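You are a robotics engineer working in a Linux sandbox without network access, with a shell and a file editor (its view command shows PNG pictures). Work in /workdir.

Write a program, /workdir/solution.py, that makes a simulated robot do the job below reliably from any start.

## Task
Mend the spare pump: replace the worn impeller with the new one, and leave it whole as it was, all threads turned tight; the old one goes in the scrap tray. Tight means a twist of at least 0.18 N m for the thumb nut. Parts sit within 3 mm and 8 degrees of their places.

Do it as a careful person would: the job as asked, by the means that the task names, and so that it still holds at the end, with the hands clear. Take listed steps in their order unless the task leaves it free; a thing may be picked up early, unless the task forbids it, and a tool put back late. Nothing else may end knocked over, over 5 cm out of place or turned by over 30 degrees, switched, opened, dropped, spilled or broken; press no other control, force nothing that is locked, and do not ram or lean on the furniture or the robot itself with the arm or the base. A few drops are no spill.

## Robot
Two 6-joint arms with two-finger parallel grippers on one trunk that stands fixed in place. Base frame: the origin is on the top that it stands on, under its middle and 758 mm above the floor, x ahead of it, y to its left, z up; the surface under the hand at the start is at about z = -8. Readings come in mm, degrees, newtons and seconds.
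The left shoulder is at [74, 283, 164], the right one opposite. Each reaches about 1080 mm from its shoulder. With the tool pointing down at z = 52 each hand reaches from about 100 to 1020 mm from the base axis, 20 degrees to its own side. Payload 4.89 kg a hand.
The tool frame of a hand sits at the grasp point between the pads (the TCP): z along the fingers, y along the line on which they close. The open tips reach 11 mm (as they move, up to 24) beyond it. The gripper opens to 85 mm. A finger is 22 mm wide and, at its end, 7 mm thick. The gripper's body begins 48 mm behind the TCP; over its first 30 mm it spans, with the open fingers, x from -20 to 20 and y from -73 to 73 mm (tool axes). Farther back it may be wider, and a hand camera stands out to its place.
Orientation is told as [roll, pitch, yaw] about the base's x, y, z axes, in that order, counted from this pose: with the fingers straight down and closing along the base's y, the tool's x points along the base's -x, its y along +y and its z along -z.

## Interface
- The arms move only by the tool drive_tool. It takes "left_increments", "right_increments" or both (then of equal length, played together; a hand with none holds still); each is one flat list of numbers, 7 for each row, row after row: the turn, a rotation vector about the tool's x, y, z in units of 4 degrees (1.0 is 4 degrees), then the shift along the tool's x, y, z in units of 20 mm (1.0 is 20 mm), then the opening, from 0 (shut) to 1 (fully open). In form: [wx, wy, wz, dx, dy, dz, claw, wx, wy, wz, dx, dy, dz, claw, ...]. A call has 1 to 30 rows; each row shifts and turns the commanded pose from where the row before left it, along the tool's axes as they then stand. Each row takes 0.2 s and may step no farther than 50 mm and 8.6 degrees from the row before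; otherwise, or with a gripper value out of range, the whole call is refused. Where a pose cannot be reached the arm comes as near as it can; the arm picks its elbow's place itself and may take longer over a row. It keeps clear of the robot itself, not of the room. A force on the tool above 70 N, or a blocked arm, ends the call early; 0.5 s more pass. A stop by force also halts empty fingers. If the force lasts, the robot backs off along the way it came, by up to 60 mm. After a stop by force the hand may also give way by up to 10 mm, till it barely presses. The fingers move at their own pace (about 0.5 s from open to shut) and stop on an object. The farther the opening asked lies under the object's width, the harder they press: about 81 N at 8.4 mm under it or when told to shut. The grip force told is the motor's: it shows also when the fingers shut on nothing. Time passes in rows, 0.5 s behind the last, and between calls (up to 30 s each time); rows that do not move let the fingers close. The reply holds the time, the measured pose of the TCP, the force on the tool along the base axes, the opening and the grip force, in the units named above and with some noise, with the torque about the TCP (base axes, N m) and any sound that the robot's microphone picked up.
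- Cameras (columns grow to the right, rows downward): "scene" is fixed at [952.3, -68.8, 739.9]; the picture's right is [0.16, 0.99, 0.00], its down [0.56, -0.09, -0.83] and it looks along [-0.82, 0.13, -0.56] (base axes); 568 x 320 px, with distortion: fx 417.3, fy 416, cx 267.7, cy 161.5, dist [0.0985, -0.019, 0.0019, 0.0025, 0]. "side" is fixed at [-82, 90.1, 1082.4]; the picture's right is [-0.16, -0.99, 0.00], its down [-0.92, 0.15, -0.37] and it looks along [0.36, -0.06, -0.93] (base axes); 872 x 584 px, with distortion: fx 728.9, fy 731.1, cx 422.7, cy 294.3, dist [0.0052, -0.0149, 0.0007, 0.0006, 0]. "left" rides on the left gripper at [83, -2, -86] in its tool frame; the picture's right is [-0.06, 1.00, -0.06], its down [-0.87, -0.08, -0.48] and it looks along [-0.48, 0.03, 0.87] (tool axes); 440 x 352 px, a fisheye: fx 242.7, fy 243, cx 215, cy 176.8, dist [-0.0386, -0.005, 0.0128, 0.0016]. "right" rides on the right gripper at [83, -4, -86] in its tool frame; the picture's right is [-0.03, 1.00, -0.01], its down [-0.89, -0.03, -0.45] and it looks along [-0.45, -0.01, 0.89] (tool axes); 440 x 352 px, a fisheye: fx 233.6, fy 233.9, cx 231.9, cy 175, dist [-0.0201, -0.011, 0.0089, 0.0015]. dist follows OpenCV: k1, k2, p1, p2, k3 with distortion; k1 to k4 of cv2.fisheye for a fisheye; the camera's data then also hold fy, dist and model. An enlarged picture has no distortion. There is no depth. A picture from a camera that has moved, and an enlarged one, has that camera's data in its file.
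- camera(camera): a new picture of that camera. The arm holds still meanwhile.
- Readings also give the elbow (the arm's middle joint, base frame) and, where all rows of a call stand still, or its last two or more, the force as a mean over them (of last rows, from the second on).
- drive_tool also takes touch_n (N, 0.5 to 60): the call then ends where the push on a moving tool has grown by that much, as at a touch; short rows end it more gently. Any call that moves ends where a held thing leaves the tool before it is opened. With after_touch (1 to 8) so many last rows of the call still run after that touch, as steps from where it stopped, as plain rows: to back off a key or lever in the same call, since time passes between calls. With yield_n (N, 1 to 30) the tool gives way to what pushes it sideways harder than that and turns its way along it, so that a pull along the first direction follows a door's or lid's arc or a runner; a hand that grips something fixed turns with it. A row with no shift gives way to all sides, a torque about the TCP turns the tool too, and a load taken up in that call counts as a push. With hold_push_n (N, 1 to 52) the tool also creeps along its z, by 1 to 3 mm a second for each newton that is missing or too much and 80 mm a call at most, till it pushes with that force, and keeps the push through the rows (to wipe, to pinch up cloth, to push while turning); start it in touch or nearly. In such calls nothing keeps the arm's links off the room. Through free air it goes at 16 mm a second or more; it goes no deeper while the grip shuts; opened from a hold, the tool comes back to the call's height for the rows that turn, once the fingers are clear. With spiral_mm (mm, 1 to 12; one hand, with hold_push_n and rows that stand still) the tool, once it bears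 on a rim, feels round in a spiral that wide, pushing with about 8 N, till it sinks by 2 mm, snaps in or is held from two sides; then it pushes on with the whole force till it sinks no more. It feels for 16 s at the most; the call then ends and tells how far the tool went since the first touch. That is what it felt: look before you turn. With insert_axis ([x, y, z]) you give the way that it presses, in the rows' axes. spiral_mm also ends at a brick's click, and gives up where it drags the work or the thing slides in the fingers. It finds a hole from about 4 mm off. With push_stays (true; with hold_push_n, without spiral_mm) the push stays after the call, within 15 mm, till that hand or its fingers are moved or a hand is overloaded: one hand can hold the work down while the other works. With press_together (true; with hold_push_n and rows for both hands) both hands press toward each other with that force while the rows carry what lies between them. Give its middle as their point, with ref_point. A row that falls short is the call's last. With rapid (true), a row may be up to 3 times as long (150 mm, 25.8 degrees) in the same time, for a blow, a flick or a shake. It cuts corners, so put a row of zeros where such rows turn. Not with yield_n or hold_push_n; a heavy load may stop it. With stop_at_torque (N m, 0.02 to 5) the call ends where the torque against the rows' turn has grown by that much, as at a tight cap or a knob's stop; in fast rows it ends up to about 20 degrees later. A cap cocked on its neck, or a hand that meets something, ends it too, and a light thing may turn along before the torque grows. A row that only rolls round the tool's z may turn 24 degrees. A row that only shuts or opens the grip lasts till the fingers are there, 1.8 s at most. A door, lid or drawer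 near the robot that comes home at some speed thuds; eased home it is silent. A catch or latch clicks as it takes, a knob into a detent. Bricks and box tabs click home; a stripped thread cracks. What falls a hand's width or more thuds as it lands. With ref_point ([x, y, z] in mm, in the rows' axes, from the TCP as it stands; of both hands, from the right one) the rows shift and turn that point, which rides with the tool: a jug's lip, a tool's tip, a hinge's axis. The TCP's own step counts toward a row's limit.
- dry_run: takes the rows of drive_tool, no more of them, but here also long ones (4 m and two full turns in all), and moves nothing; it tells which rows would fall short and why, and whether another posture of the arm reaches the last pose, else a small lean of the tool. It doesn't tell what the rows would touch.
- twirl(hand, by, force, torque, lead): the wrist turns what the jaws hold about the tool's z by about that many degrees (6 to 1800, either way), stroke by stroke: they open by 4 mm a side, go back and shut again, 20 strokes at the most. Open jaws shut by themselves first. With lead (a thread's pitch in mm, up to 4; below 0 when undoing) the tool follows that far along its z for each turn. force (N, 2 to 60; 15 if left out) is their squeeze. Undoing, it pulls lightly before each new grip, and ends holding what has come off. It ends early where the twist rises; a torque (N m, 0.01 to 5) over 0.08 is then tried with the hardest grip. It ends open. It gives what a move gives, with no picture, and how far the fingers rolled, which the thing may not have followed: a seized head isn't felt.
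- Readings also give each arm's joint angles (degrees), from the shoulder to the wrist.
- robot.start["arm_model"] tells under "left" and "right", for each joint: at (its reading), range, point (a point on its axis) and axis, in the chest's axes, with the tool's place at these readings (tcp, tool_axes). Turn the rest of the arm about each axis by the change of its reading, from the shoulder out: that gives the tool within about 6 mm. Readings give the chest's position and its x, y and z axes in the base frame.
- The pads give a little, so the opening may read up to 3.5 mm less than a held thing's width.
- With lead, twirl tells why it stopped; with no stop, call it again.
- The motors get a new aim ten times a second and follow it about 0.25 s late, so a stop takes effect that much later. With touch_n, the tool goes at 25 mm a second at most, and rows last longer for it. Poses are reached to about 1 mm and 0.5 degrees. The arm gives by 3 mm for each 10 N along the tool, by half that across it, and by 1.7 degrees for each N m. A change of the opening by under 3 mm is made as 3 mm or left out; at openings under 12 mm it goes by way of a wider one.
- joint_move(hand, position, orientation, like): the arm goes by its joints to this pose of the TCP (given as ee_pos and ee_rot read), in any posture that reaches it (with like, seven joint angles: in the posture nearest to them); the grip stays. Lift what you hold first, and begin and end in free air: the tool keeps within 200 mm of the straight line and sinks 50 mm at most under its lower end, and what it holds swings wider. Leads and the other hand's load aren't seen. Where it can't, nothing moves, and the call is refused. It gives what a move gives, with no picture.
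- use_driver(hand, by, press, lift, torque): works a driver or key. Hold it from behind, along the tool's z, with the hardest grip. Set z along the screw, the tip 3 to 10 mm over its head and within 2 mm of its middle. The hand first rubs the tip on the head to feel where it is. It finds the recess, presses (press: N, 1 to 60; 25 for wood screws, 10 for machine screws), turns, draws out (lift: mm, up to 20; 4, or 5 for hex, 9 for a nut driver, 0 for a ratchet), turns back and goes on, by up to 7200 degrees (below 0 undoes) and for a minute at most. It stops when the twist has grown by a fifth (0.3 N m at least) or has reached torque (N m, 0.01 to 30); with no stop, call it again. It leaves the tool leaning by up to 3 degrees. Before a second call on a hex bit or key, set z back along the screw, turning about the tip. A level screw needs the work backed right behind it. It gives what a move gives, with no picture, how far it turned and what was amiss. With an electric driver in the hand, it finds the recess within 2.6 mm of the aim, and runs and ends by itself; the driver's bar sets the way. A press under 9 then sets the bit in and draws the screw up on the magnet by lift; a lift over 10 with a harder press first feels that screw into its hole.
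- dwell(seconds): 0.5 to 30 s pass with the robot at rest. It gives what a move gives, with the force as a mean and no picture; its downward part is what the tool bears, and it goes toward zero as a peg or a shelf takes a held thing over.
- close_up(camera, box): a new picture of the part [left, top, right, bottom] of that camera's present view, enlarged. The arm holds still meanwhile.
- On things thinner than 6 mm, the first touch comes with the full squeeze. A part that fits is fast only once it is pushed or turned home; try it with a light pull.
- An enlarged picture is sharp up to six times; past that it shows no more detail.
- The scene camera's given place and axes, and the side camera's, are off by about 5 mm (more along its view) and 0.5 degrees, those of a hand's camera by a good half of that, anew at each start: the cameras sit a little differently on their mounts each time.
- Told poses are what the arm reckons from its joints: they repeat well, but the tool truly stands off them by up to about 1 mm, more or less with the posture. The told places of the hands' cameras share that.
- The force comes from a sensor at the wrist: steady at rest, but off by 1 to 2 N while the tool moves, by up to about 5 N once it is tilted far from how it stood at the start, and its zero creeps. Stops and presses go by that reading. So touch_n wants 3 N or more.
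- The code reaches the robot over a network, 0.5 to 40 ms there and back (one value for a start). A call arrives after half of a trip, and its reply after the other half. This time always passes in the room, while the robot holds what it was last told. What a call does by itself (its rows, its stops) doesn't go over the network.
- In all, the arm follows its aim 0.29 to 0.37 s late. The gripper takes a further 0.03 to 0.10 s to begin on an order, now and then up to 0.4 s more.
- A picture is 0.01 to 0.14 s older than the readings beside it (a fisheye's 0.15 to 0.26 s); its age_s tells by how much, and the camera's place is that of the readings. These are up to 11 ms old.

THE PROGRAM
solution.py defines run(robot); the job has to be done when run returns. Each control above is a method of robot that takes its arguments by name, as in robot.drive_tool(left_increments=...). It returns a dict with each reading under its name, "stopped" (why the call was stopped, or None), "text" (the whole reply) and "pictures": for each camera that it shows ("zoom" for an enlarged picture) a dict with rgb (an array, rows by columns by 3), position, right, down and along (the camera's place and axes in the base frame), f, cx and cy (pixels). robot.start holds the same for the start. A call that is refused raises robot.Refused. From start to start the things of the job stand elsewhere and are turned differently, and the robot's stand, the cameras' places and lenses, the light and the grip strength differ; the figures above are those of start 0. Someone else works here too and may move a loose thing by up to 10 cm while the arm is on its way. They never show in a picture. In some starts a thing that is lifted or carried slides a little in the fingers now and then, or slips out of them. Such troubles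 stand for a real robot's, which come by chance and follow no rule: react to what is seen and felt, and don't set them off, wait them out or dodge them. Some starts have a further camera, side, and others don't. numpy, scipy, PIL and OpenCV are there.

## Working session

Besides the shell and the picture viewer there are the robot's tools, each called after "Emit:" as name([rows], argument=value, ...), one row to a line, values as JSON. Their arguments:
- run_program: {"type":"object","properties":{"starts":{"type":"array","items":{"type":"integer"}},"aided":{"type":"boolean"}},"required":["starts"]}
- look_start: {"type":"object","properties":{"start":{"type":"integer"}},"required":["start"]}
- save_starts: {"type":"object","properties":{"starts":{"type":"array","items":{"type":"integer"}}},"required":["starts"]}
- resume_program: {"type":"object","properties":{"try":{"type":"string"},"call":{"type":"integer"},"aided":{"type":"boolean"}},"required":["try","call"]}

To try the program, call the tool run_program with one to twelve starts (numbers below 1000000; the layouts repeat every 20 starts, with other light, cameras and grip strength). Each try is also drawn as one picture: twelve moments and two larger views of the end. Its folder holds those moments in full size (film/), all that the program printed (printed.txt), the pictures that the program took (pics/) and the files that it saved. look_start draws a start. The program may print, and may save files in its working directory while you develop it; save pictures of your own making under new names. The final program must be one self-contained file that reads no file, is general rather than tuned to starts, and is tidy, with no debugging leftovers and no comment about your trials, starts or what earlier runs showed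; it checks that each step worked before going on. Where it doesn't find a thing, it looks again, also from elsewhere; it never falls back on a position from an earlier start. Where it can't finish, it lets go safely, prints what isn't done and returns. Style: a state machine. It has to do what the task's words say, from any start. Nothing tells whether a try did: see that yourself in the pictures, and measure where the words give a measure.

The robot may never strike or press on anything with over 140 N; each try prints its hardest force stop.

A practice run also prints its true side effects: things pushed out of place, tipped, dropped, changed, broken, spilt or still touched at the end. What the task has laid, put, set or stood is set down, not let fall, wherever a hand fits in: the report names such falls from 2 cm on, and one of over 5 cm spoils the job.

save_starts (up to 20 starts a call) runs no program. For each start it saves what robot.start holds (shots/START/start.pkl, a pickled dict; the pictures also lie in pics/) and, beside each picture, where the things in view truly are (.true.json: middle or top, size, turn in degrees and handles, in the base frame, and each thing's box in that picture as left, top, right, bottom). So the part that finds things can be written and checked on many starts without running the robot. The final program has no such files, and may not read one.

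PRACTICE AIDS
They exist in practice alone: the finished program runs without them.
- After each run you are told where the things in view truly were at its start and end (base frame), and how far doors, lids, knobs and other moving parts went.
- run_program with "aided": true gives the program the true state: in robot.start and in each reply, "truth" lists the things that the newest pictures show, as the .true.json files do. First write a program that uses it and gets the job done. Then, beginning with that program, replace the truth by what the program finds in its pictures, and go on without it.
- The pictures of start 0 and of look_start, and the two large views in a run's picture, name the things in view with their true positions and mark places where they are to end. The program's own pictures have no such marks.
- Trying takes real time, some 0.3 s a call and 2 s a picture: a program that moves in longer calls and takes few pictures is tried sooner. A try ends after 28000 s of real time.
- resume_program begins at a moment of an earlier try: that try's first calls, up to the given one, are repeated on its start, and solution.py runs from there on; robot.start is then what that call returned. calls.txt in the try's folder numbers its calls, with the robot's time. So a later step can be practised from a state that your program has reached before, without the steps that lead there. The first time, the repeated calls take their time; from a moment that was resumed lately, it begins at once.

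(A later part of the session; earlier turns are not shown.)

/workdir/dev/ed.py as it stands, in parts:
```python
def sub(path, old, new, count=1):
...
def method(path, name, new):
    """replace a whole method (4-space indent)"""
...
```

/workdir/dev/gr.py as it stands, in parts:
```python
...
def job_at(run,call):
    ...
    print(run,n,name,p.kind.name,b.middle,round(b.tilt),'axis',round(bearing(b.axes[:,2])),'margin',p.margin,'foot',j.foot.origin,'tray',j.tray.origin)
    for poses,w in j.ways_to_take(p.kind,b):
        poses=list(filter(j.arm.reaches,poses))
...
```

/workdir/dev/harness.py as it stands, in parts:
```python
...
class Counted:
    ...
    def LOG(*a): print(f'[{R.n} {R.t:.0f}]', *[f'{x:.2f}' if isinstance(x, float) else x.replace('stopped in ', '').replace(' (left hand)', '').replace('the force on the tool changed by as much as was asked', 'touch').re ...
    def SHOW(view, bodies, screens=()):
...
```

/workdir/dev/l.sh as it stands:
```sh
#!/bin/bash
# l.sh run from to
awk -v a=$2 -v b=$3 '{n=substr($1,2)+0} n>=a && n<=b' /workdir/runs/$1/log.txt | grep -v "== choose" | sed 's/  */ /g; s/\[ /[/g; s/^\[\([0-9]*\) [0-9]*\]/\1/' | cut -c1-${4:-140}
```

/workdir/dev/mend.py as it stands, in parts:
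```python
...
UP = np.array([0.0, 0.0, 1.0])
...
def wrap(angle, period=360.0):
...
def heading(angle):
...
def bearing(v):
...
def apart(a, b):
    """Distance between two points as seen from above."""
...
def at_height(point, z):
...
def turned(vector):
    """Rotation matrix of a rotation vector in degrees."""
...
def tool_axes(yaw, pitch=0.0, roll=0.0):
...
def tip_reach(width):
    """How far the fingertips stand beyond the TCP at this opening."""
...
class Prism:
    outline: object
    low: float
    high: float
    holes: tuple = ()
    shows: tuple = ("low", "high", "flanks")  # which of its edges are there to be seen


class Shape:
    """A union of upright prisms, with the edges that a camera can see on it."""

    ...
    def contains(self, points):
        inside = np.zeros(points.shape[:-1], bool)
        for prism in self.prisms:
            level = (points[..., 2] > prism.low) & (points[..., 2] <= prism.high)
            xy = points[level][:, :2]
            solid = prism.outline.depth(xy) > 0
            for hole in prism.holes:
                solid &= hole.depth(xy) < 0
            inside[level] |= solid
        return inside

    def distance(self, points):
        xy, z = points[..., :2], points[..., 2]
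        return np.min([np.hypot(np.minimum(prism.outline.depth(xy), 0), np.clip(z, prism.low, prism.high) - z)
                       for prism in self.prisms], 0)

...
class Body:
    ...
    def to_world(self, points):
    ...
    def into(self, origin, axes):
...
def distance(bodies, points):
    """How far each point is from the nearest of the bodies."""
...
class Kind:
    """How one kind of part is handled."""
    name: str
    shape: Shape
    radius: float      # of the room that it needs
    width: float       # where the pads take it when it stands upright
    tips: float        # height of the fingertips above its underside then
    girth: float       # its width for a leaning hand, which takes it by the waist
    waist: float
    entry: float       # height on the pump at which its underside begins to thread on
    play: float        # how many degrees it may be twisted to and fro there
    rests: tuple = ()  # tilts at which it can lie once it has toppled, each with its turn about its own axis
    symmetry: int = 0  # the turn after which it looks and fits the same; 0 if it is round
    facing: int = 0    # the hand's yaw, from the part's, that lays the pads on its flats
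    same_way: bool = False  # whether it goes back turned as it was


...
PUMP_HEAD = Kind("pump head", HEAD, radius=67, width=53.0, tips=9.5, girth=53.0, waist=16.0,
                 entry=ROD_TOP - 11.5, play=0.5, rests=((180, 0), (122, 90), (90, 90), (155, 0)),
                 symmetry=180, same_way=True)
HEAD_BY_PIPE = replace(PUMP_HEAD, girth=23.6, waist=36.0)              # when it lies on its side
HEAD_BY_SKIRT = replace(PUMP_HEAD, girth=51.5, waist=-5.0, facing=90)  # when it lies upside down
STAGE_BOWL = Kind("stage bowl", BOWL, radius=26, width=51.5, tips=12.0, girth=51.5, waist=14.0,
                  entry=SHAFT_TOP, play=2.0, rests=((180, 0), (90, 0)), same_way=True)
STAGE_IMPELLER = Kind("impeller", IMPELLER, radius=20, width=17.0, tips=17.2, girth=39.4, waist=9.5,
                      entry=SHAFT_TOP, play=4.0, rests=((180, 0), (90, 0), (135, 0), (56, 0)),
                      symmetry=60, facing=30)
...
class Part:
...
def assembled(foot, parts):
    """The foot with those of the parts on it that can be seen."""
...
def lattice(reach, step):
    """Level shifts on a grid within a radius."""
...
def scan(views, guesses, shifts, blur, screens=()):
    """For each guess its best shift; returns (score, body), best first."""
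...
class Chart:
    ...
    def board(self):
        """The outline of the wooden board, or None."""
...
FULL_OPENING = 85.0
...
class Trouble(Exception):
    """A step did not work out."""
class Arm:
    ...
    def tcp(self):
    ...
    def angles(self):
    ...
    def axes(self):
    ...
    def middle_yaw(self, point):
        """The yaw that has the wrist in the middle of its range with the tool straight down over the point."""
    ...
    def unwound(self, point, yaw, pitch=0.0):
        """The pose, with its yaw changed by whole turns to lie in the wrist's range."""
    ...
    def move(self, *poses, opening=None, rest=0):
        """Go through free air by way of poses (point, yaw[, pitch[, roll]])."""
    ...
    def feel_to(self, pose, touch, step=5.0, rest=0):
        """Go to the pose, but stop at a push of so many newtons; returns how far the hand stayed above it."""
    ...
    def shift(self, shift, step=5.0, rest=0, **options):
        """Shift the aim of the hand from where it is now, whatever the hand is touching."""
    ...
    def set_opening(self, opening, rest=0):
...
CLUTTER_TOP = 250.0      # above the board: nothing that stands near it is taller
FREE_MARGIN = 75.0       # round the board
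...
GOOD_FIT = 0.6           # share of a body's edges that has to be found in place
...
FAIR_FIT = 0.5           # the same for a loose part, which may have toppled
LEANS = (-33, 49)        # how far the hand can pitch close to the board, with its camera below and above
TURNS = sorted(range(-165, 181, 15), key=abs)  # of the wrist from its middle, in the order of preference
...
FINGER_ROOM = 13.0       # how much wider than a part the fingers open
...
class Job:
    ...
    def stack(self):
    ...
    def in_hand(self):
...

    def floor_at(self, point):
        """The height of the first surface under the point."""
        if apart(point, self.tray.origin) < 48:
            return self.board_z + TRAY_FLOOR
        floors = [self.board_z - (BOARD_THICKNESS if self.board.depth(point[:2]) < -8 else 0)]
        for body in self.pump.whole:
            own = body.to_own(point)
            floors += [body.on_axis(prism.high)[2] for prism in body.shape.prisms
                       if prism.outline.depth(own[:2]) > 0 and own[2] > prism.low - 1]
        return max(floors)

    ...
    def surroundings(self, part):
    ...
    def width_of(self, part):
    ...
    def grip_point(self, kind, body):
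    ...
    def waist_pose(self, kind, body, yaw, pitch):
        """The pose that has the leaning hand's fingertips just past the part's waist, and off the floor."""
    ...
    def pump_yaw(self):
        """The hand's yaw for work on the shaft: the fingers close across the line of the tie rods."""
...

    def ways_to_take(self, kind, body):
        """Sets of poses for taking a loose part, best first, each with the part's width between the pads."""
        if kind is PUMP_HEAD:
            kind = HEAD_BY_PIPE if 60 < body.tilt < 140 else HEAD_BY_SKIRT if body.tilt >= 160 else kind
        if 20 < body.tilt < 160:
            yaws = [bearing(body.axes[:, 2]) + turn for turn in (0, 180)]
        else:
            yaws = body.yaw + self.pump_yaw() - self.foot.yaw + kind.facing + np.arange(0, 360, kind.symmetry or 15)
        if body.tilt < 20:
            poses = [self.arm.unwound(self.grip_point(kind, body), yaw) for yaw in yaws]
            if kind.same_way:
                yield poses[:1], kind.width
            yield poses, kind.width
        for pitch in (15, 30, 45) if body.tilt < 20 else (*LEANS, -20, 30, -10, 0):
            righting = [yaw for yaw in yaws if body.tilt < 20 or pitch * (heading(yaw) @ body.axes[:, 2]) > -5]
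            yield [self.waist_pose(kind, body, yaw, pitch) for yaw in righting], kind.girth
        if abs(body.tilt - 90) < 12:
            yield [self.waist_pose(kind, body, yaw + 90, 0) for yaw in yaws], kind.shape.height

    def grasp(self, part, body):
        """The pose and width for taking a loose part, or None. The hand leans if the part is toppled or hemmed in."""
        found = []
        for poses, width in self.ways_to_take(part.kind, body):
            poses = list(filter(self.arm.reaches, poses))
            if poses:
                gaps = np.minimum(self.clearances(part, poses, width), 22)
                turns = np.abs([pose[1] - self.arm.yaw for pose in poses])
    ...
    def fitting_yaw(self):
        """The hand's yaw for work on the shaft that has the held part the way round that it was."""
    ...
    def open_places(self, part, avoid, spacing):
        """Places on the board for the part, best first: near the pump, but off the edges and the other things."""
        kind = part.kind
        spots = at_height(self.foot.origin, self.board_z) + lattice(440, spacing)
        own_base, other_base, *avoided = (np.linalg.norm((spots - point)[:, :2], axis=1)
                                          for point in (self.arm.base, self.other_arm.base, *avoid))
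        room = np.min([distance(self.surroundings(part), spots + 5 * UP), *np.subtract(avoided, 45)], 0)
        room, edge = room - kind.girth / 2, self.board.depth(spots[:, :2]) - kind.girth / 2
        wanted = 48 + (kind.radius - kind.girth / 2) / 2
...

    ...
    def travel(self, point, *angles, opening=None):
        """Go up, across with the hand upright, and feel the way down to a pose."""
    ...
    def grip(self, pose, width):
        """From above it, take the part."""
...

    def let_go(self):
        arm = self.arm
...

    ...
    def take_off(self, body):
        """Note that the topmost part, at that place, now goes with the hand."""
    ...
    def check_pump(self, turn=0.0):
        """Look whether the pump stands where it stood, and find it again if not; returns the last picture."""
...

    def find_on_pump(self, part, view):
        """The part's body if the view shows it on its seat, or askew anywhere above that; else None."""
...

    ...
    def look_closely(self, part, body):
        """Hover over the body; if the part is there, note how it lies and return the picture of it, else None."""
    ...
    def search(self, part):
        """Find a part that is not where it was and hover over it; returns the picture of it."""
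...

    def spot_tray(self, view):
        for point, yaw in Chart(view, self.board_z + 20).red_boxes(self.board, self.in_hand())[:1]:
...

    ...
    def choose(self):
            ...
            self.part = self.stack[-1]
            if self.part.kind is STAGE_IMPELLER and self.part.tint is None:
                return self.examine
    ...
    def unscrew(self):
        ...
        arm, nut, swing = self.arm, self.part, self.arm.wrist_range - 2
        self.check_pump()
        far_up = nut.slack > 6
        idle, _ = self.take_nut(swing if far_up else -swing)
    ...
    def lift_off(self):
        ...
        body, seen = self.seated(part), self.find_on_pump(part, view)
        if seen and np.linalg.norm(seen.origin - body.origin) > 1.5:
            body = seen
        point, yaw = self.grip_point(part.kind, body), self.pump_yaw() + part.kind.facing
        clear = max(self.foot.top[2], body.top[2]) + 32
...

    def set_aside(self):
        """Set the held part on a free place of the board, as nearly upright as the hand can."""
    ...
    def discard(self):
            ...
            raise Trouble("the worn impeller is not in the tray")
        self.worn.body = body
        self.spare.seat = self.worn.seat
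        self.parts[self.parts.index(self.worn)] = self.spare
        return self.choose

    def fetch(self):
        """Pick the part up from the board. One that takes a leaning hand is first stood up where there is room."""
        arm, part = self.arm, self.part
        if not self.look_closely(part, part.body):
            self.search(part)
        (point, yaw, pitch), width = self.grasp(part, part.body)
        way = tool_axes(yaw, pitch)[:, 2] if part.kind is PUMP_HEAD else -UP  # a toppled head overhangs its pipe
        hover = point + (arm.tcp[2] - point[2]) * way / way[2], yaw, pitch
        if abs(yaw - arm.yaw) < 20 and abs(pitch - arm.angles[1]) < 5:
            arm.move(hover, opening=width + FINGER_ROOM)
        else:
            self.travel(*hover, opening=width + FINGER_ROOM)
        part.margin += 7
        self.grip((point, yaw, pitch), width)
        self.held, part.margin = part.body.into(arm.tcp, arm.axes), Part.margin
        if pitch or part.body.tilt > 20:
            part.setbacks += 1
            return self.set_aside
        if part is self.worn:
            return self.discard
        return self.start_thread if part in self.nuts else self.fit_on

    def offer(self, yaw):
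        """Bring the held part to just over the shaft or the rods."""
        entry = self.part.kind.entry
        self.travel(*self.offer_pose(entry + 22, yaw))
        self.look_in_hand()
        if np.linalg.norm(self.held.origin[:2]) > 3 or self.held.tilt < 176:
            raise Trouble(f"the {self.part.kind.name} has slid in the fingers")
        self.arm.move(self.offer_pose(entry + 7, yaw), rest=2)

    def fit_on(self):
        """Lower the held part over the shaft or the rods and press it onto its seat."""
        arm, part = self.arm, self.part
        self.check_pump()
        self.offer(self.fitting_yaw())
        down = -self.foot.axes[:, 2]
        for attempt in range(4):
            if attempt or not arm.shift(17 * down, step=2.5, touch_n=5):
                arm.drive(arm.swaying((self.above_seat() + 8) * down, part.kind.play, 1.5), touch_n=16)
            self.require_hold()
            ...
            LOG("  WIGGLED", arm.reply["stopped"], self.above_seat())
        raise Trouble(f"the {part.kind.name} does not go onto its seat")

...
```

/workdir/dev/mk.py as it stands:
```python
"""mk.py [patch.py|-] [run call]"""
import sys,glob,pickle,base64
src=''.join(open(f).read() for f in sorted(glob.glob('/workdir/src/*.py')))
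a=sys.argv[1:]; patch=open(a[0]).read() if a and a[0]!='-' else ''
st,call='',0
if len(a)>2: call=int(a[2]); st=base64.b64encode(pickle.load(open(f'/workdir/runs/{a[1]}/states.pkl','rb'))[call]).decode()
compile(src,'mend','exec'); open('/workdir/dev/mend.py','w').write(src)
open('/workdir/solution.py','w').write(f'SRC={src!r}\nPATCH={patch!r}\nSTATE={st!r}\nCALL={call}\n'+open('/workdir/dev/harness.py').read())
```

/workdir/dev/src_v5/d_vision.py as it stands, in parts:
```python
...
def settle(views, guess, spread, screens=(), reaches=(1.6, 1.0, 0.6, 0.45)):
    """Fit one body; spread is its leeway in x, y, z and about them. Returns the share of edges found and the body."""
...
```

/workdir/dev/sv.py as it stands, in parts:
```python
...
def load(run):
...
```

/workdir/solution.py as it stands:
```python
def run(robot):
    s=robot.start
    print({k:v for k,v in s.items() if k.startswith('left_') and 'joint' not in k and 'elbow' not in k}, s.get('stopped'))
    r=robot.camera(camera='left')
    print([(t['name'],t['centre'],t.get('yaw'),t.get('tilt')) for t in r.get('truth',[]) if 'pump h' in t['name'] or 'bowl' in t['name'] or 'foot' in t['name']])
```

```bash
cd /workdir && cat src/d_vision.py | sed -n 95,177p; cat > /tmp/t6.py <<'E'
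import sys,glob,os
sys.path.insert(0,'/workdir/dev')
from gr import *
from multiprocessing import Pool
def one(run):
    out=[]; V=load(run); S=pickle.load(open(f'/workdir/runs/{run}/states.pkl','rb')); done=set()
    for n,st,v,b,s in V:
        if st!='fit_on' or len(b)<2 or n in done: continue
        done.add(n)
        j,k,name=job_at(run,n)
        top=j.stack[-1]; body=b[-1]
        scr=[*b[:-1],*s]
        share,_=settle([v],body,[0.5,0.5,0.2,0.1,0.1,3 if top.kind.symmetry else 0.01],scr)
        out.append((top.kind.name,j.part.kind.name,round(share,2),run,n))
    return out
if __name__=='__main__':
    runs=[os.path.basename(os.path.dirname(f)) for f in sorted(glob.glob('/workdir/runs/0[34]*/views.pkl')) if os.path.basename(os.path.dirname(f))[:3] in('035','036','039','041')]
    R=sum(Pool(4).map(one,runs),[])
    for key in sorted({r[:2] for r in R}):
        L=sorted(r[2:] for r in R if r[:2]==key); print(key,len(L),L[:7],'median',L[len(L)//2][0])
E
nproc; OMP_NUM_THREADS=1 python3 /tmp/t6.py
```

```text
def lattice(reach, step):
    """Level shifts on a grid within a radius."""
    line = np.arange(-round(reach / step), round(reach / step) + 1) * step
    x, y = np.meshgrid(line, line)
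    near = np.hypot(x, y) <= reach + step / 2
    return np.c_[x[near], y[near], np.zeros(near.sum())]


def scan(views, guesses, shifts, blur, screens=()):
    """For each guess its best shift; returns (score, body), best first."""
    results = []
    for guess in guesses:
        score = np.zeros(len(shifts))
        for view in views:
            edges = [(body, *view.visible_edges(body, [*guess.whole, *screens])) for body in guess.whole]
            edges = np.vstack([np.c_[body.to_world(point), normal] for body, point, _, normal in edges])
            if len(edges) < 15:
                continue
            edges = edges[::1 + len(edges) // 220]
            point, (nx, ny) = edges[:, :3], edges[:, 3:].T
            grain = sample(view.grain(blur * view.pixels_per_mm(guess.middle)), view.project(point + shifts[:, None]))
            score += (grain[..., 0] * (nx * nx - ny * ny) + grain[..., 1] * 2 * nx * ny).mean(1) / len(views)
        results.append((score.max(), guess.moved(shifts[score.argmax()])))
    return sorted(results, key=first, reverse=True)


def share_found(normals, found):
    """The share of the edges that was found, taken over all directions: parallel lines alone count for nothing."""
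    some, every = (np.linalg.det(chosen.T @ chosen) for chosen in (normals[found], normals))
    return math.sqrt(max(some, 0.0) / max(every, 900.0))


def fit_round(views, build, numbers, spread, reach, screens):
    """Pair the bodies' edges with the nearest edges of the pictures and take one robust least-squares step."""
    bodies, pairs = build(numbers), []
    for view in views:
        for index, body in enumerate(bodies):
            point, pixel, normal = view.visible_edges(body, [*bodies, *screens])
            if len(point):
                span = max(2.5, reach * view.pixels_per_mm(body.middle))
                offset, clarity = view.nearest_edges(pixel, normal, span)
                pairs.append((view, index, point, normal, (pixel * normal).sum(1) + offset, clarity, span))
    if not pairs:
        return numbers, 0.0, 0.0

    def misses(trial):
        placed = build(trial)
        return np.concatenate([((view.project(placed[index].to_world(point)) * normal).sum(1) - goal) / (0.35 * span)
                               for view, index, point, normal, goal, _, span in pairs])

    clarity = np.concatenate([pair[5] for pair in pairs])
    miss = misses(numbers)
    slope = np.stack([(misses(numbers + 0.01 * nudge) - miss) / 0.01 for nudge in np.diag(spread)], 1)
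    step = np.zeros(len(spread))
    for _ in range(6):
        weighted = slope.T * (0.1 * clarity / (1 + (miss + slope @ step) ** 2))
        step = -np.linalg.solve(weighted @ slope + np.eye(len(spread)), weighted @ miss + numbers / spread)
    numbers = numbers + step * spread
    found = (np.abs(misses(numbers)) < 2) & (clarity > 0.3)
    return numbers, share_found(np.vstack([pair[3] for pair in pairs]), found), np.percentile(np.abs(slope @ step), 95)


def fit(views, build, spread, reaches, screens=()):
    """Adjust the numbers that build() turns into bodies until their edges lie on the pictures' edges.

    spread: how far each number is expected to lie from zero; reaches: the search width of each stage, in mm.
    Returns the numbers, and the share of the edges that was found in place.
    """
    numbers, share = np.zeros(len(spread)), 0.0
    for reach in reaches:
        for _ in range(4):
            numbers, share, change = fit_round(views, build, numbers, np.asarray(spread, float), reach, screens)
            if change < 0.25:
                break
    return numbers, share


def settle(views, guess, spread, screens=(), reaches=(1.6, 1.0, 0.6, 0.45)):
    """Fit one body; spread is its leeway in x, y, z and about them. Returns the share of edges found and the body."""
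    numbers, share = fit(views, lambda n: guess.moved(n[:3], n[3:]).whole, spread, reaches, screens)
    return share, guess.moved(numbers[:3], numbers[3:])


2
('impeller', 'stage bowl') 68 [(0.64, '039_start140', 342), (0.67, '035_start100', 233), (0.69, '036_start120', 264), (0.73, '035_start109', 251), (0.76, '035_start107', 233), (0.76, '036_start114', 315), (0.76, '039_start140', 295)] median 0.81
('stage bowl', 'impeller') 39 [(0.81, '035_start102', 215), (0.81, '036_start101', 241), (0.81, '039_start151', 338), (0.82, '035_start103', 253), (0.82, '035_start105', 148), (0.82, '035_start109', 234), (0.82, '035_start111', 211)] median 0.85
('stage bowl', 'pump head') 51 [(0.24, '041_start209', 275), (0.25, '041_start209', 349), (0.75, '035_start102', 254), (0.75, '035_start103', 287), (0.75, '035_start111', 249), (0.76, '036_start123', 265), (0.77, '035_start102', 250)] median 0.79
```

```bash
cd /workdir && dev/l.sh 039_start148 385 425 130 | grep -v "pump [0-9]\|on pump\|askew" | tail -32; python3 dev/tl.py 039_start148 "scrap tray" 3 5 | cut -c1-500; python3 dev/tl.py 039_start148 "worn impeller" 4 15 225 430 | cut -c1-900; echo; grep -h -A6 "== lift_off" runs/03[569]*/log.txt | grep "on pump" | awk '{print $5}' | sort | head -8 | tr '\n' ' '
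```

```text
385 rusty True -0.00
385 recognise 0.86 [279.03 132.33 18.54] 45.26 17.91 []
388 grip [0.32 0.1 0.24] [0.16 -0.22 0.97] 0.31 85.60
388 == discard impeller
391 tray [330.04 -298.72 21.49] 10.30
394 in hand 0.35 [0.85 0.69 0.26] 7.45 -1.58 slid 0.42 [-1.5 0.98 7.49] 4.93 w 0.31
395 !! row 7: the held thing left the tool
395 TROUBLE the impeller slipped out of the fingers
395 == recover impeller
398 == find_lost impeller
402 search [328.99 -299.33 18.71] [[542, -306], [522, -176], [249, -234], [299, -291]]
403 rusty True 0.01
403 recognise 0.70 [301.63 -288.32 18.69] -118.37 180.00 []
404 recognise 0.06 [247.64 -258.12 21.57] -88.80 89.90 []
405 recognise 0.27 [534.14 -305.67 6.68] 62.30 0.00 []
406 recognise 0.31 [536.74 -164.23 9.3 ] 1.43 134.24 []
409 rusty True 0.00
409 recognise 0.65 [300.98 -287.85 18.56] -118.32 180.00 []
409 == fetch impeller
412 rusty True 0.00
412 recognise 0.66 [301.03 -288.25 18.63] 62.07 180.00 []
415 grip [0.17 0.15 -0.11] [0.54 -0.42 0.66] 2.79 85.90
415 == set_aside impeller
418 in hand 0.51 [-0.7 2.13 -0.5 ] 131.08 1.28 slid 0.56 [-4.48 1.68 4.96] 132.63 w 2.79
419 put [271.04 154.4 1.49] 43.41 130.98 [-87.3 49. 0.8]
419 TROUBLE something is where the impeller was to stand
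419 == recover impeller
423 == set_aside impeller
4 survey 330,-297,14 t0 y-170 | 395 discard 327,-296,14 t0 y-169 | 415 fetch 327,-303,14 t0 y-178 | 416 set_aside 296,148,188 t49 y-178 | 417 set_aside 297,149,56 t49 y-178 | 419 set_aside 297,150,46 t49 y-178 | 420 recover 297,147,184 t49 y-178 | 422 recover 363,5,188 t1 y159 | 424 set_aside 443,-320,191 t49 y98 | 425 set_aside 442,-320,58 t49 y98 | 427 set_aside 444,-320,45 t48 y98 | 428 recover 443,-320,185 t49 y97 | 432 set_aside 246,-12,190 t49 y-144 | 433 set_aside 245,-11,61 t49 y-143 | 4
225 lift_off 346,30,130 t0 y-111 | 226 discard 323,-191,14 t180 y92 | 341 set_aside 272,156,206 t98 y168 | 343 set_aside 270,155,74 t98 y169 | 345 set_aside 270,154,33 t98 y169 | 346 set_aside 271,155,21 t98 y169 | 347 set_aside 279,132,18 t18 y-134 | 387 fetch 281,132,14 t0 y-138 | 389 discard 329,-309,181 t0 y-92 | 390 discard 332,-309,184 t0 y-92 | 392 discard 330,-297,186 t16 y-92 | 393 discard 331,-297,70 t16 y-92 | 395 discard 301,-288,18 t180 y-117 | 416 set_aside 272,155,203 t132 y-127 | 417 set_aside 272,156,71 t131 y-125 | 419 set_aside 273,156,61 t131 y-125 | 420 recover 272,153,199 t131 y-124 | 422 recover 347,28,192 t179 y-136 | 424 set_aside 446,-296,205 t131 y153 | 425 set_aside 446,-295,72 t132 y155 | 427 set_aside 447,-296,59 t132 y156 | 428 recover 446,-295,199 t132 y159

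0.26 0.28 0.28 0.30 0.34 0.34 0.36 0.64 
```

```bash
cd /workdir && grep -n "distance(" src/*.py | cut -c1-140 && cat dev/ed.py && cat > /tmp/e1.py <<'E'
import sys
sys.path.insert(0,'/workdir/dev')
from ed import *
F='f_job'
E
cat src/d_vision2.py | sed -n 50,75p
```

```text
src/b_geometry.py:146:    def distance(self, points):
src/b_geometry.py:225:def distance(bodies, points):
src/b_geometry.py:227:    return np.min([body.shape.distance(body.to_own(points)) for body in bodies], 0)
src/f_job.py:97:        gaps = distance(self.surroundings(part), way).min(0)
src/f_job.py:189:        room = np.min([distance(self.surroundings(part), spots + 5 * UP), *np.subtract(avoided, 45)], 0)
src/f_job.py:212:            gaps = np.minimum(self.clearances(part, poses, kind.girth), distance(others, outlines).min(1) - 8)
def sub(path, old, new, count=1):
    path='/workdir/src/'+path+'.py'; s=open(path).read()
    assert s.count(old)>=1 and (count==0 or s.count(old)==count), (s.count(old), old)
    open(path,'w').write(s.replace(old,new))
def method(path, name, new):
    """replace a whole method (4-space indent)"""
    import re
    path='/workdir/src/'+path+'.py'; s=open(path).read()
    m=re.search(r'^    def '+name+r'\(.*?(?=^    def |^    @|^    # ---|^\S|\Z)', s, re.S|re.M); assert m, name
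    old=m.group(0); tail=old[len(old.rstrip('\n')):]
    open(path,'w').write(s[:m.start()]+(new.strip('\n')+tail if new.strip() else '')+s[m.end():])

    def _besides(self, mask, known):
        """The mask without what the known bodies cover."""
        covered = np.zeros(mask.shape, np.uint8)
        covered[mask & self.seen] = self.view.hidden(self.points[mask & self.seen], known)
        return mask & (cv2.dilate(covered, np.ones((5, 5), np.uint8)) == 0)

    def blue_things(self, board):
        return self._middles(self.warmer < -0.5, board, 5000, 45000)

    def red_boxes(self, board, known):
        red = (self.redder > 0.12) & (self.redder > self.yellower + 0.2)
        return self._boxes(self._besides(red, known), board, 4500, 16000, 14)

    def yellow_things(self, board):
        return self._middles((self.yellower > 0.13) & (self.redder < 0.2), board, 150, 3000)

    def odd_things(self, board, known):
        """Middles of whatever shows besides the known bodies."""
        edgy = sum(np.hypot(*np.gradient(tint)) for tint in (self.lighter, self.warmer)) > 0.09
        mask = (edgy & (self.lighter > -1.1)) | (self.warmer < -0.5) | (self.yellower > 0.15)
        depth = board.depth(self.points[..., :2])
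        mask = (mask | ((depth > 8) & (self.warmer < -0.14) & (self.lighter > -1.1))) & (depth > -110)
        return self._middles(self._besides(mask, known), board, 200, 14000, 12)
```

```bash
cd /workdir && cat > /tmp/e1.py <<'E'
import sys
sys.path.insert(0,'/workdir/dev')
from ed import *
F='f_job'
# geometry: holes count
sub('b_geometry','''    shows: tuple = ("low", "high", "flanks")  # which of its edges are there to be seen
''','''    shows: tuple = ("low", "high", "flanks")  # which of its edges are there to be seen

    def depth(self, xy):
        return np.min([self.outline.depth(xy), *(-hole.depth(xy) for hole in self.holes)], 0)
''')
sub('b_geometry','''            xy = points[level][:, :2]
            solid = prism.outline.depth(xy) > 0
            for hole in prism.holes:
                solid &= hole.depth(xy) < 0
            inside[level] |= solid
''','''            inside[level] |= prism.depth(points[level][:, :2]) > 0
''')
sub('b_geometry','np.minimum(prism.outline.depth(xy), 0)','np.minimum(prism.depth(xy), 0)')
sub('c_parts','''    same_way: bool = False''','''    cock: int = 5      # how far it can hang askew on the shaft or the rods
    same_way: bool = False''')
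sub('c_parts','rests=((180, 0), (90, 0)), same_way=True)','rests=((180, 0), (90, 0)), cock=36, same_way=True)')
sub(F,'''LEANS = (''','''POOR_FIT = 0.45          # under this share, a part is not where it is looked for
LEANS = (''')
sub(F,'''        if apart(point, self.tray.origin) < 48:
''','''        if self.over_tray(point):
''')
sub(F,'''    def floor_at(self''','''    def over_tray(self, point):
        return apart(point, self.tray.origin) < 48

    def floor_at(self''')
method(F,'clearances','''
    def hand_gaps(self, bodies, poses, width):
        """For each pose the least gap between the bodies and the hand, open round that width, on its way down."""
        balls = np.array([self.arm.balls(pose, width + FINGER_ROOM) for pose in poses])
        way = balls[..., :3] + np.multiply.outer((0, 20, 40, 60), UP)[:, None, None]
        return (distance(bodies, way).min(0) - balls[..., 3]).min(1)

    def clearances(self, part, poses, width):
        """The hand's gaps to all but the part, and to whatever may stand round the board."""
        balls = np.array([self.arm.balls(pose, width + FINGER_ROOM) for pose in poses])
        unknown = np.maximum(self.board.depth(balls[..., :2]) + FREE_MARGIN, balls[..., 2] - self.board_z - CLUTTER_TOP)
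        known = self.hand_gaps(self.surroundings(part), poses, width)
        return np.minimum(known, 10 + (unknown - balls[..., 3]).min(1) / 2)
''')
sub(F,'''(self.arm.base, self.other_arm.base, *avoid))''','''(self.arm.base, self.other_arm.base, self.tray.origin, *avoid))''')
method(F,'ways_to_take','''
    def ways_to_take(self, kind, body):
        """Sets of poses for taking a loose part, best first, each with the part's width between the pads."""
        axis = body.axes[:, 2]
        kind = HEAD_BY_SKIRT if kind is PUMP_HEAD and body.tilt >= 160 else kind
        if 20 < body.tilt < 160:
            yaws = [bearing(axis) + turn for turn in (0, 180)]
        else:
            yaws = body.yaw + self.pump_yaw() - self.foot.yaw + kind.facing + np.arange(0, 360, kind.symmetry or 15)
        if body.tilt < 20:
            poses = [self.arm.unwound(self.grip_point(kind, body), yaw) for yaw in yaws]
            if kind.same_way:
                yield poses[:1], kind.width
            yield poses, kind.width
        if kind is PUMP_HEAD and 60 < body.tilt < 140:
            for end, least, most in ((HEAD_BY_PIPE, -1.0, 0.1), (HEAD_BY_SKIRT, 0.6, 1.0)):  # clear of the plate
                for pitch in (*LEANS, -20, 30):
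                    facing = [yaw for yaw in yaws if least < tool_axes(yaw, pitch)[:, 2] @ axis < most]
                    yield [self.waist_pose(end, body, yaw, pitch) for yaw in facing], end.girth
        else:
            for pitch in (15, 30, 45) if body.tilt < 20 else (*LEANS, -20, 30, -10, 0):
                righting = [yaw for yaw in yaws if body.tilt < 20 or pitch * (heading(yaw) @ axis) > -5]
                yield [self.waist_pose(kind, body, yaw, pitch) for yaw in righting], kind.girth
        if abs(body.tilt - 90) < 12:
            yield [self.waist_pose(kind, body, yaw + 90, 0) for yaw in yaws], kind.shape.height
''')
method(F,'find_on_pump','''
    def fit_on_seat(self, part, view):
        """The share of the part's edges that the view shows at its seat, its body there, and what may hide it."""
        screens = assembled(self.foot, [other for other in self.stack if other is not part]).whole + self.in_hand()
        spread = [0.5, 0.5, 0.2, 0.1, 0.1, 3 if part.kind.symmetry else 0.01]
        return (*settle([view], self.seated(part), spread, screens), screens)

    def find_on_pump(self, part, view):
        """The part's body if the view shows it on its seat, or askew anywhere above that; else None."""
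        kind, seated = part.kind, self.seated(part)
        share, body, screens = self.fit_on_seat(part, view)
        LOG("  on pump", share, body.origin - seated.origin, wrap(body.yaw - seated.yaw))
        if share > GOOD_FIT:
            return body
        heights = np.arange(-part.slack, kind.entry - part.seat[2] + 2, 1.5)
        shifts = np.vstack([lattice(2 + kind.cock / 6, 1.5) + z * UP for z in heights])
        guesses = [replace(seated, axes=turned(tilt + spin * UP) @ seated.axes)
                   for tilt in lattice(kind.cock, min(kind.cock, 9))
                   for spin in (range(-30, 30, 6) if kind.symmetry else [0])]
        share, body = max((settle([view], guess, [2, 2, 2, 4, 4, 3 if kind.symmetry else 0.01], screens)
                           for _, guess in scan([view], guesses, shifts, 1.0, screens)[:3]), key=first)
        LOG("  askew", share, body.origin - seated.origin, body.tilt); SHOW(view, [body], screens)
        return body if share > GOOD_FIT else None
''')
sub(F,'''fit_on_seat''','''match_on_seat''',0)
sub(F,'''            if self.part.kind is STAGE_IMPELLER and self.part.tint is None:''','''            if self.part.kind is STAGE_IMPELLER and self.part.tint is None and self.worn is None:''')
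sub(F,'''        if seen and np.linalg.norm(seen.origin - body.origin) > 1.5:
            body = seen
''','''        if seen and abs(seen.axes[:, 2] @ self.foot.axes[:, 1]) > 0.25 and part.setbacks < 3:
            part.body = seen
            return self.straighten
        if not seen and part.setbacks and self.match_on_seat(part, view)[0] < POOR_FIT:
            self.take_off(body)
            raise Trouble(f"the {part.kind.name} is gone from the pump")
        if seen and np.linalg.norm(seen.middle - body.middle) > 1.5:
            body = seen
''')
sub(F,'''    def set_aside(self):''','''    def straighten(self):
        """Ease a part that hangs askew on the shaft back over its seat with the open fingers."""
        arm, part, yaw = self.arm, self.part, self.pump_yaw()
        part.setbacks += 1
        point, self.jaws = self.grip_point(part.kind, self.seated(part)), self.width_of(part)
        self.travel(at_height(part.body.middle, point[2]), yaw, opening=FULL_OPENING)
        arm.feel_to((point, yaw), touch=8)
        arm.set_opening(self.jaws + 4, rest=2)
        self.let_go()
        return self.choose

    def set_aside(self):''')
sub(F,'''        self.worn.body = body
        self.spare.seat''','''        self.worn.body = body
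        return self.exchange

    def exchange(self):
        """With the worn impeller in the tray, the new one takes its place in the order of assembly."""
        self.spare.seat''')
method(F,'fetch','''
    def fetch(self):
        """Find the part on the board and see whether the hand has room there; each failed grasp asks for more."""
        part = self.part
        self.locate()
        pose, width = self.grasp(part, part.body)
        gap = self.hand_gaps(self.surroundings(part), [pose], width)[0]
        LOG("  gap", gap, pose[1:])
        if gap < part.margin and part is self.worn and self.over_tray(part.body.middle):
            return self.exchange
        for other in self.loose:
            if (other not in (part, self.worn) and other.setbacks < 4
                    and self.hand_gaps([other.body], [pose], width)[0] < min(part.margin - 3, 12)):
                self.part = other
                return self.make_room
        return self.draw_out if gap < part.margin - 8 else self.pick_up

    def make_room(self):
        """Take up a loose part that lies in the hand's way."""
        self.part.setbacks += 1
        self.locate()
        self.take_loose()
        return self.set_aside

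    def draw_out(self):
        """With the shut fingertips on it, draw a part that is hemmed in toward open ground."""
        arm, part, middle = self.arm, self.part, self.part.body.middle
        floor = self.floor_at(middle)
        ways = np.array([way for way in lattice(35, 7) if abs(self.floor_at(middle + 1.3 * way) - floor) < 1])
        room = distance(self.surroundings(part), middle + ways + 8 * UP) - 0.1 * np.linalg.norm(ways, axis=1)
        highest = part.body.to_world(part.kind.shape.rims[:, 0])[:, 2].max()
        poses = [(at_height(middle, highest + tip_reach(0)), arm.middle_yaw(middle) + turn) for turn in TURNS[:-3]]
        point, yaw = poses[np.minimum(self.clearances(part, poses, -FINGER_ROOM), 14).argmax()]
        self.travel(point + 10 * UP, yaw, opening=0)
        arm.feel_to((at_height(point, floor + 3 + tip_reach(0)), yaw), touch=3, step=1.5)
        arm.shift(ways[room.argmax()] - UP, touch_n=10)
        LOG("  drawn", ways[room.argmax()], arm.tcp - point, arm.force)
        arm.shift(40 * UP, step=20)
        self.locate()
        return self.pick_up

    def pick_up(self):
        """Pick the part up. One that takes a leaning hand is first stood up where there is room."""
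        part = self.part
        if self.take_loose() or part.body.tilt > 20:
            part.setbacks += 1
            return self.set_aside
        if part is self.worn:
            return self.discard
        return self.start_thread if part in self.nuts else self.fit_on
''')
sub(F,'''    def let_go(self):''','''    def take_loose(self):
        """From over it, take the part where it lies; returns the hand's pitch."""
        arm, part = self.arm, self.part
        (point, yaw, pitch), width = self.grasp(part, part.body)
        way = tool_axes(yaw, pitch)[:, 2] if part.kind is PUMP_HEAD else -UP  # a toppled head overhangs its pipe
        hover = point + (arm.tcp[2] - point[2]) * way / way[2], yaw, pitch
        part.margin += 7
        if abs(yaw - arm.yaw) < 20 and abs(pitch - arm.angles[1]) < 5:
            arm.move(hover, opening=width + FINGER_ROOM)
        else:
            self.travel(*hover, opening=width + FINGER_ROOM)
        self.grip((point, yaw, pitch), width)
        self.held, part.margin = part.body.into(arm.tcp, arm.axes), Part.margin
        return pitch

    def let_go(self):''')
sub(F,'''    def spot_tray(self''','''    def locate(self):
        if not self.look_closely(self.part, self.part.body):
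            self.search(self.part)

    def spot_tray(self''')
sub(F,'''        self.check_pump()
        self.offer(self.fitting_yaw())''','''        view = self.check_pump()
        if self.stack and self.match_on_seat(self.stack[-1], view)[0] < POOR_FIT:
            self.keep = self.fitted - 1
            raise Trouble(f"the {self.stack[-1].kind.name} has left its seat")
        self.offer(self.fitting_yaw())''')
sub(F,'''        raise Trouble(f"the {part.kind.name} does not go onto its seat")''','''        if part.setbacks % 3 == 2:
            self.keep = max(self.fitted - 1, 0)
        raise Trouble(f"the {part.kind.name} does not go onto its seat")''')
E
python3 /tmp/e1.py && python3 dev/mk.py - 041_start209 273 && python3 dev/gr.py 041_start209 398 039_start148 415 && cat > /tmp/t7.py <<'E'
import sys,time
sys.path.insert(0,'/workdir/dev')
from gr import *
mend.LOG=lambda *a:print(*a); mend.SHOW=lambda *a:0
V=load('041_start209')
for call in (312,387,403):
    j,n,name=job_at('041_start209',call)
    v=[v for n,st,v,b,s in V if n==call][0]
    t=time.time(); j.find_on_pump(j.stack[-1],v); print(time.time()-t)
E
python3 /tmp/t7.py
```

```text
041_start209 398 recover pump head [328.97 136.4   28.87] 124 axis -108 margin 9 foot [318.28 -30.6    6.29] tray [ 288.75 -262.45    6.29]
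   pitch -33 yaw 72 gap -21.7 [(-22, 130), (-12, 33)]
   pitch 49 yaw -108 gap -36.7 [(-37, 130), (-18, 33)]
   pitch 30 yaw -108 gap -14.1 [(-14, 130), (0, 16)]
   pitch -33 yaw -108 gap 17.5 [(39, 16), (72, 130)]
   pitch 49 yaw 72 gap 0.2 [(40, 16), (72, 130)]
   pitch -20 yaw -108 gap 34.9 [(38, 16), (71, 130)]
   pitch 30 yaw 72 gap 21.3 [(39, 16), (71, 130)]
039_start148 415 set_aside impeller [ 301.03 -288.25   18.63] 180 axis 180 margin 2 foot [346.04  29.4    1.49] tray [ 330.04 -298.72    1.49]
   pitch -33 yaw -88 gap -6.9 [(-7, 27), (7, 130)]
   pitch 49 yaw 32 gap -10.7 [(-10, 27), (9, 33)]
   pitch -20 yaw -88 gap -5.8 [(-6, 27), (30, 33)]
   pitch 30 yaw 92 gap -6.6 [(-7, 27), (16, 130)]
   pitch -10 yaw 92 gap -4.9 [(-5, 27), (49, 33)]
   pitch 0 yaw -88 gap -4.9 [(-5, 27), (49, 33)]
  on pump 0.23366257406245136 [0.36 0.29 0.01] 1.0660924374406022e-05
  askew 0.8752729110201448 [ 5.88 -1.34  7.31] 31.750422114708652
3.120790481567383
  on pump 0.23309489213496143 [0.34 0.25 0.02] 1.233824377777637e-05
  askew 0.8853346795577051 [ 5.78 -1.33  7.64] 31.51489162626364
3.0694334506988525
  on pump 0.20454252062833986 [0.29 0.06 0.02] 1.2385647465862348e-05
  askew 0.870552569786735 [ 5.78 -0.88  7.72] 31.497530795670166
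3.09550142288208
```

Emit:
resume_program(try="041_start209", call=273, aided=true)

```text
start 209: the program ran to its end; ended at 1116 s after 217 calls; force stops 0; side effects: none; picture: runs/043_start209/film.png
truly, at the start (base frame, mm): spare pump foot middle [319.0, -28.0, 73.0], turned -78.0 degrees; impeller middle [252.0, 221.0, 19.0], turned -84.0 degrees; stage bowl middle [319.0, -28.0, 67.0], turned -78.0 degrees; stage bowl middle [319.0, -28.0, 94.0], turned -78.0 degrees; pump head middle [319.0, -28.0, 128.0], turned -78.0 degrees; thumb nut middle [308.0, 21.0, 135.0], turned -78.0 degrees; thumb nut middle [329.0, -77.0, 135.0], turned -78.0 degrees; scrap top [288.0, -260.0, 10.0], turned 94.0 degrees; spare pump leaflet middle [618.0, -238.0, 127.0], turned -85.0 degrees; pump parts board middle [318.0, 49.0, 2.0], turned -86.0 degrees; scrap tray middle [288.0, -260.0, 19.0], turned 94.0 degrees
truly, at the end (base frame, mm): spare pump foot middle [318.0, -29.0, 73.0], turned -79.0 degrees; impeller middle [318.0, -29.0, 64.0], turned -81.0 degrees; stage bowl middle [318.0, -29.0, 67.0], turned -80.0 degrees; stage bowl middle [317.0, -29.0, 94.0], turned -80.0 degrees; pump head middle [317.0, -28.0, 128.0], turned -79.0 degrees; thumb nut middle [308.0, 20.0, 135.0], turned 134.0 degrees; thumb nut middle [328.0, -77.0, 135.0], turned -52.0 degrees; worn impeller middle [289.0, -264.0, 23.0], turned -91.0 degrees; scrap top [289.0, -261.0, 10.0], turned 94.0 degrees; pump parts board middle [318.0, 48.0, 2.0], turned -86.0 degrees
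END ok 490
```

```bash
cd /workdir && python3 dev/mk.py - 041_start209 393
```

```text
(no output)
```

Emit:
resume_program(try="041_start209", call=393, aided=true)

```text
start 209: the program ran to its end; ended at 1518 s after 204 calls; force stops 0; side effects: wp head was dropped, not set down; picture: runs/044_start209/film.png
truly, at the start (base frame, mm): spare pump foot middle [319.0, -28.0, 73.0], turned -78.0 degrees; impeller middle [252.0, 221.0, 19.0], turned -84.0 degrees; stage bowl middle [319.0, -28.0, 67.0], turned -78.0 degrees; stage bowl middle [319.0, -28.0, 94.0], turned -78.0 degrees; pump head middle [319.0, -28.0, 128.0], turned -78.0 degrees; thumb nut middle [308.0, 21.0, 135.0], turned -78.0 degrees; thumb nut middle [329.0, -77.0, 135.0], turned -78.0 degrees; scrap top [288.0, -260.0, 10.0], turned 94.0 degrees; spare pump leaflet middle [618.0, -238.0, 127.0], turned -85.0 degrees; pump parts board middle [318.0, 49.0, 2.0], turned -86.0 degrees; scrap tray middle [288.0, -260.0, 19.0], turned 94.0 degrees
truly, at the end (base frame, mm): spare pump foot middle [312.0, -31.0, 73.0], turned -79.0 degrees; stage bowl middle [310.0, -31.0, 67.0], turned -79.0 degrees; impeller middle [312.0, -31.0, 94.0], turned -79.0 degrees; stage bowl middle [325.0, -36.0, 102.0], turned -60.0 degrees; pump head middle [342.0, 160.0, 29.0], turned -28.0 degrees; thumb nut middle [315.0, 109.0, 14.0], turned -101.0 degrees; thumb nut middle [387.0, -164.0, 14.0], turned -158.0 degrees; worn impeller middle [276.0, -265.0, 23.0], turned -92.0 degrees; scrap top [276.0, -263.0, 10.0], turned 92.0 degrees; pump parts board middle [313.0, 46.0, 2.0], turned -88.0 degrees
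fit_on: the stage bowl has left its seat
set_aside: the left hand did not get to [342. 220. 221.]: stopped in row 9 (left hand): the held thing left the tool; the commanded pose is now the measured one
lift_off: the pump is not to be found
lift_off: the pump is not to be found
lift_off: the pump is not to be found
lift_off: the pump is not to be found
lift_off: the pump is not to be found
lift_off: the pump is not to be found
lift_off: the pump is not to be found
lift_off: the pump is not to be found
lift_off: the pump is not to be found
lift_off: the pump is not to be found
Not done: the pump is not whole; the thumb nuts are not tight
END ok 597
```

```bash
cd /workdir && dev/l.sh 044_start209 393 475 150; python3 dev/tl.py 044_start209 "pump head" 4 10 393 470 | cut -c1-1500; python3 dev/tl.py 044_start209 "spare pump foot" 1.5 2 393 470 | cut -c1-500
```

```text
393 == fetch pump head
396 recognise 0.32 [321.19 113.51 32.12] -106.54 155.69 []
398 search [329.24 136.3 28.94] [[390, 211], [424, -309], [360, -120]]
399 recognise 0.95 [387.25 215.17 28.98] -14.92 0.00 []
402 recognise 0.91 [387.42 215.26 29.04] -14.92 0.00 []
402 gap 54.12 (np.float64(-14.917764607548904), 0.0)
402 == pick_up pump head
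405 grip [0.28 -0.36 -0.44] [-0.23 -0.1 0.58] 0.17 48.20
405 == fit_on pump head
407 pump 4 0.38 [3.46 1.45 -0.07] -5.69
407 pump 3 0.49 [3.5 1.46 -0.07] -5.65
407 pump 5 0.25 [3.7 1.5 -0.02] -5.61
407 pump 4 0.74 [3.53 1.42 -0.04] -5.60
411 pump 4 0.38 [-0.3 0.17 -0.26] -0.14
411 pump 3 0.53 [-0.37 0.19 -0.23] -0.15
411 pump 5 0.26 [-0.05 -0.24 0.03] -0.10
411 pump 4 0.61 [-0.09 -0.18 -0.04] -0.12
411 TROUBLE the stage bowl has left its seat
411 == recover pump head
414 pump 4 0.38 [0.29 0.14 -0.05] 0.29
414 pump 3 0.52 [0.07 0.17 -0.08] 0.09
414 pump 5 0.30 [0.03 0.2 -0.09] -0.01
414 pump 4 0.78 [0.08 0.19 -0.09] 0.02
414 == set_aside pump head
415 !! row 9: the held thing left the tool
415 ! {'heard': 'thud'}
415 TROUBLE the left hand did not get to [342. 220. 221.]: row 9: the held thing left the tool
415 == recover pump head
417 == find_lost pump head
419 pump 4 0.44 [-0.43 0.15 -0.09] 0.27
419 pump 3 0.61 [-0.2 0.07 -0.09] 0.11
419 on pump 0.10 [-0.42 0.03 -0.01] 2.01
419 askew 0.26 [-2.65 3.19 10.88] 7.36
421 search [341.6 192.81 28.89] [[356, 153], [368, -123], [536, -245], [515, -123]]
422 recognise 0.97 [348.78 162.43 28.97] -26.81 0.00 []
425 recognise 0.87 [348.64 162.7 28.99] -26.80 0.00 []
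425 == lift_off stage bowl
427 pump 4 0.45 [-0.25 0.26 -0.1 ] 0.21
427 pump 3 0.63 [-0.05 0.2 -0.1 ] 0.07
427 on pump 0.28 [-0.43 0.23 -0.03] 0.00
427 askew 0.85 [5.5 -2.03 10.93] 32.10
427 == straighten stage bowl
432 == lift_off stage bowl
434 pump 4 0.43 [-10.14 -2.33 -0.1 ] -1.12
434 pump 3 0.58 [-9.73 -2.5 -0.11] -1.17
434 pump 5 0.22 [-4.02 -3.87 -0. ] -6.90
434 pump 4 0.48 [-3.02 -1.32 -0.02] 5.85
446 TROUBLE the pump is not to be found
446 == recover stage bowl
448 == lift_off stage bowl
450 pump 4 0.43 [-10.19 -2.23 -0.13] -1.04
450 pump 3 0.56 [-9.79 -2.37 -0.14] -1.08
450 pump 5 0.24 [-2.67 -3.42 0.02] -5.52
450 pump 4 0.45 [-3.07 -1.25 -0.01] 5.94
462 TROUBLE the pump is not to be found
462 == recover stage bowl
464 == lift_off stage bowl
466 pump 4 0.45 [-10.33 -2.21 -0.11] -1.01
466 pump 3 0.57 [-9.89 -2.37 -0.1 ] -1.08
466 pump 5 0.25 [-2.94 -3.03 -0.01] -2.75
466 pump 4 0.47 [-3.46 -1.28 -0.02] 5.61
394 fetch 388,215,29 t0 y-15 | 406 fit_on 343,-111,210 t0 y-72 | 408 fit_on 263,-87,203 t0 y-135 | 410 fit_on 381,30,203 t0 y45 | 413 recover 339,-111,203 t0 y-78 | 415 set_aside 349,163,29 t0 y-27 | 431 straighten 342,160,29 t0 y-28
394 fetch 322,-29,73 t0 y-78 | 431 straighten 312,-31,73 t0 y-79
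```

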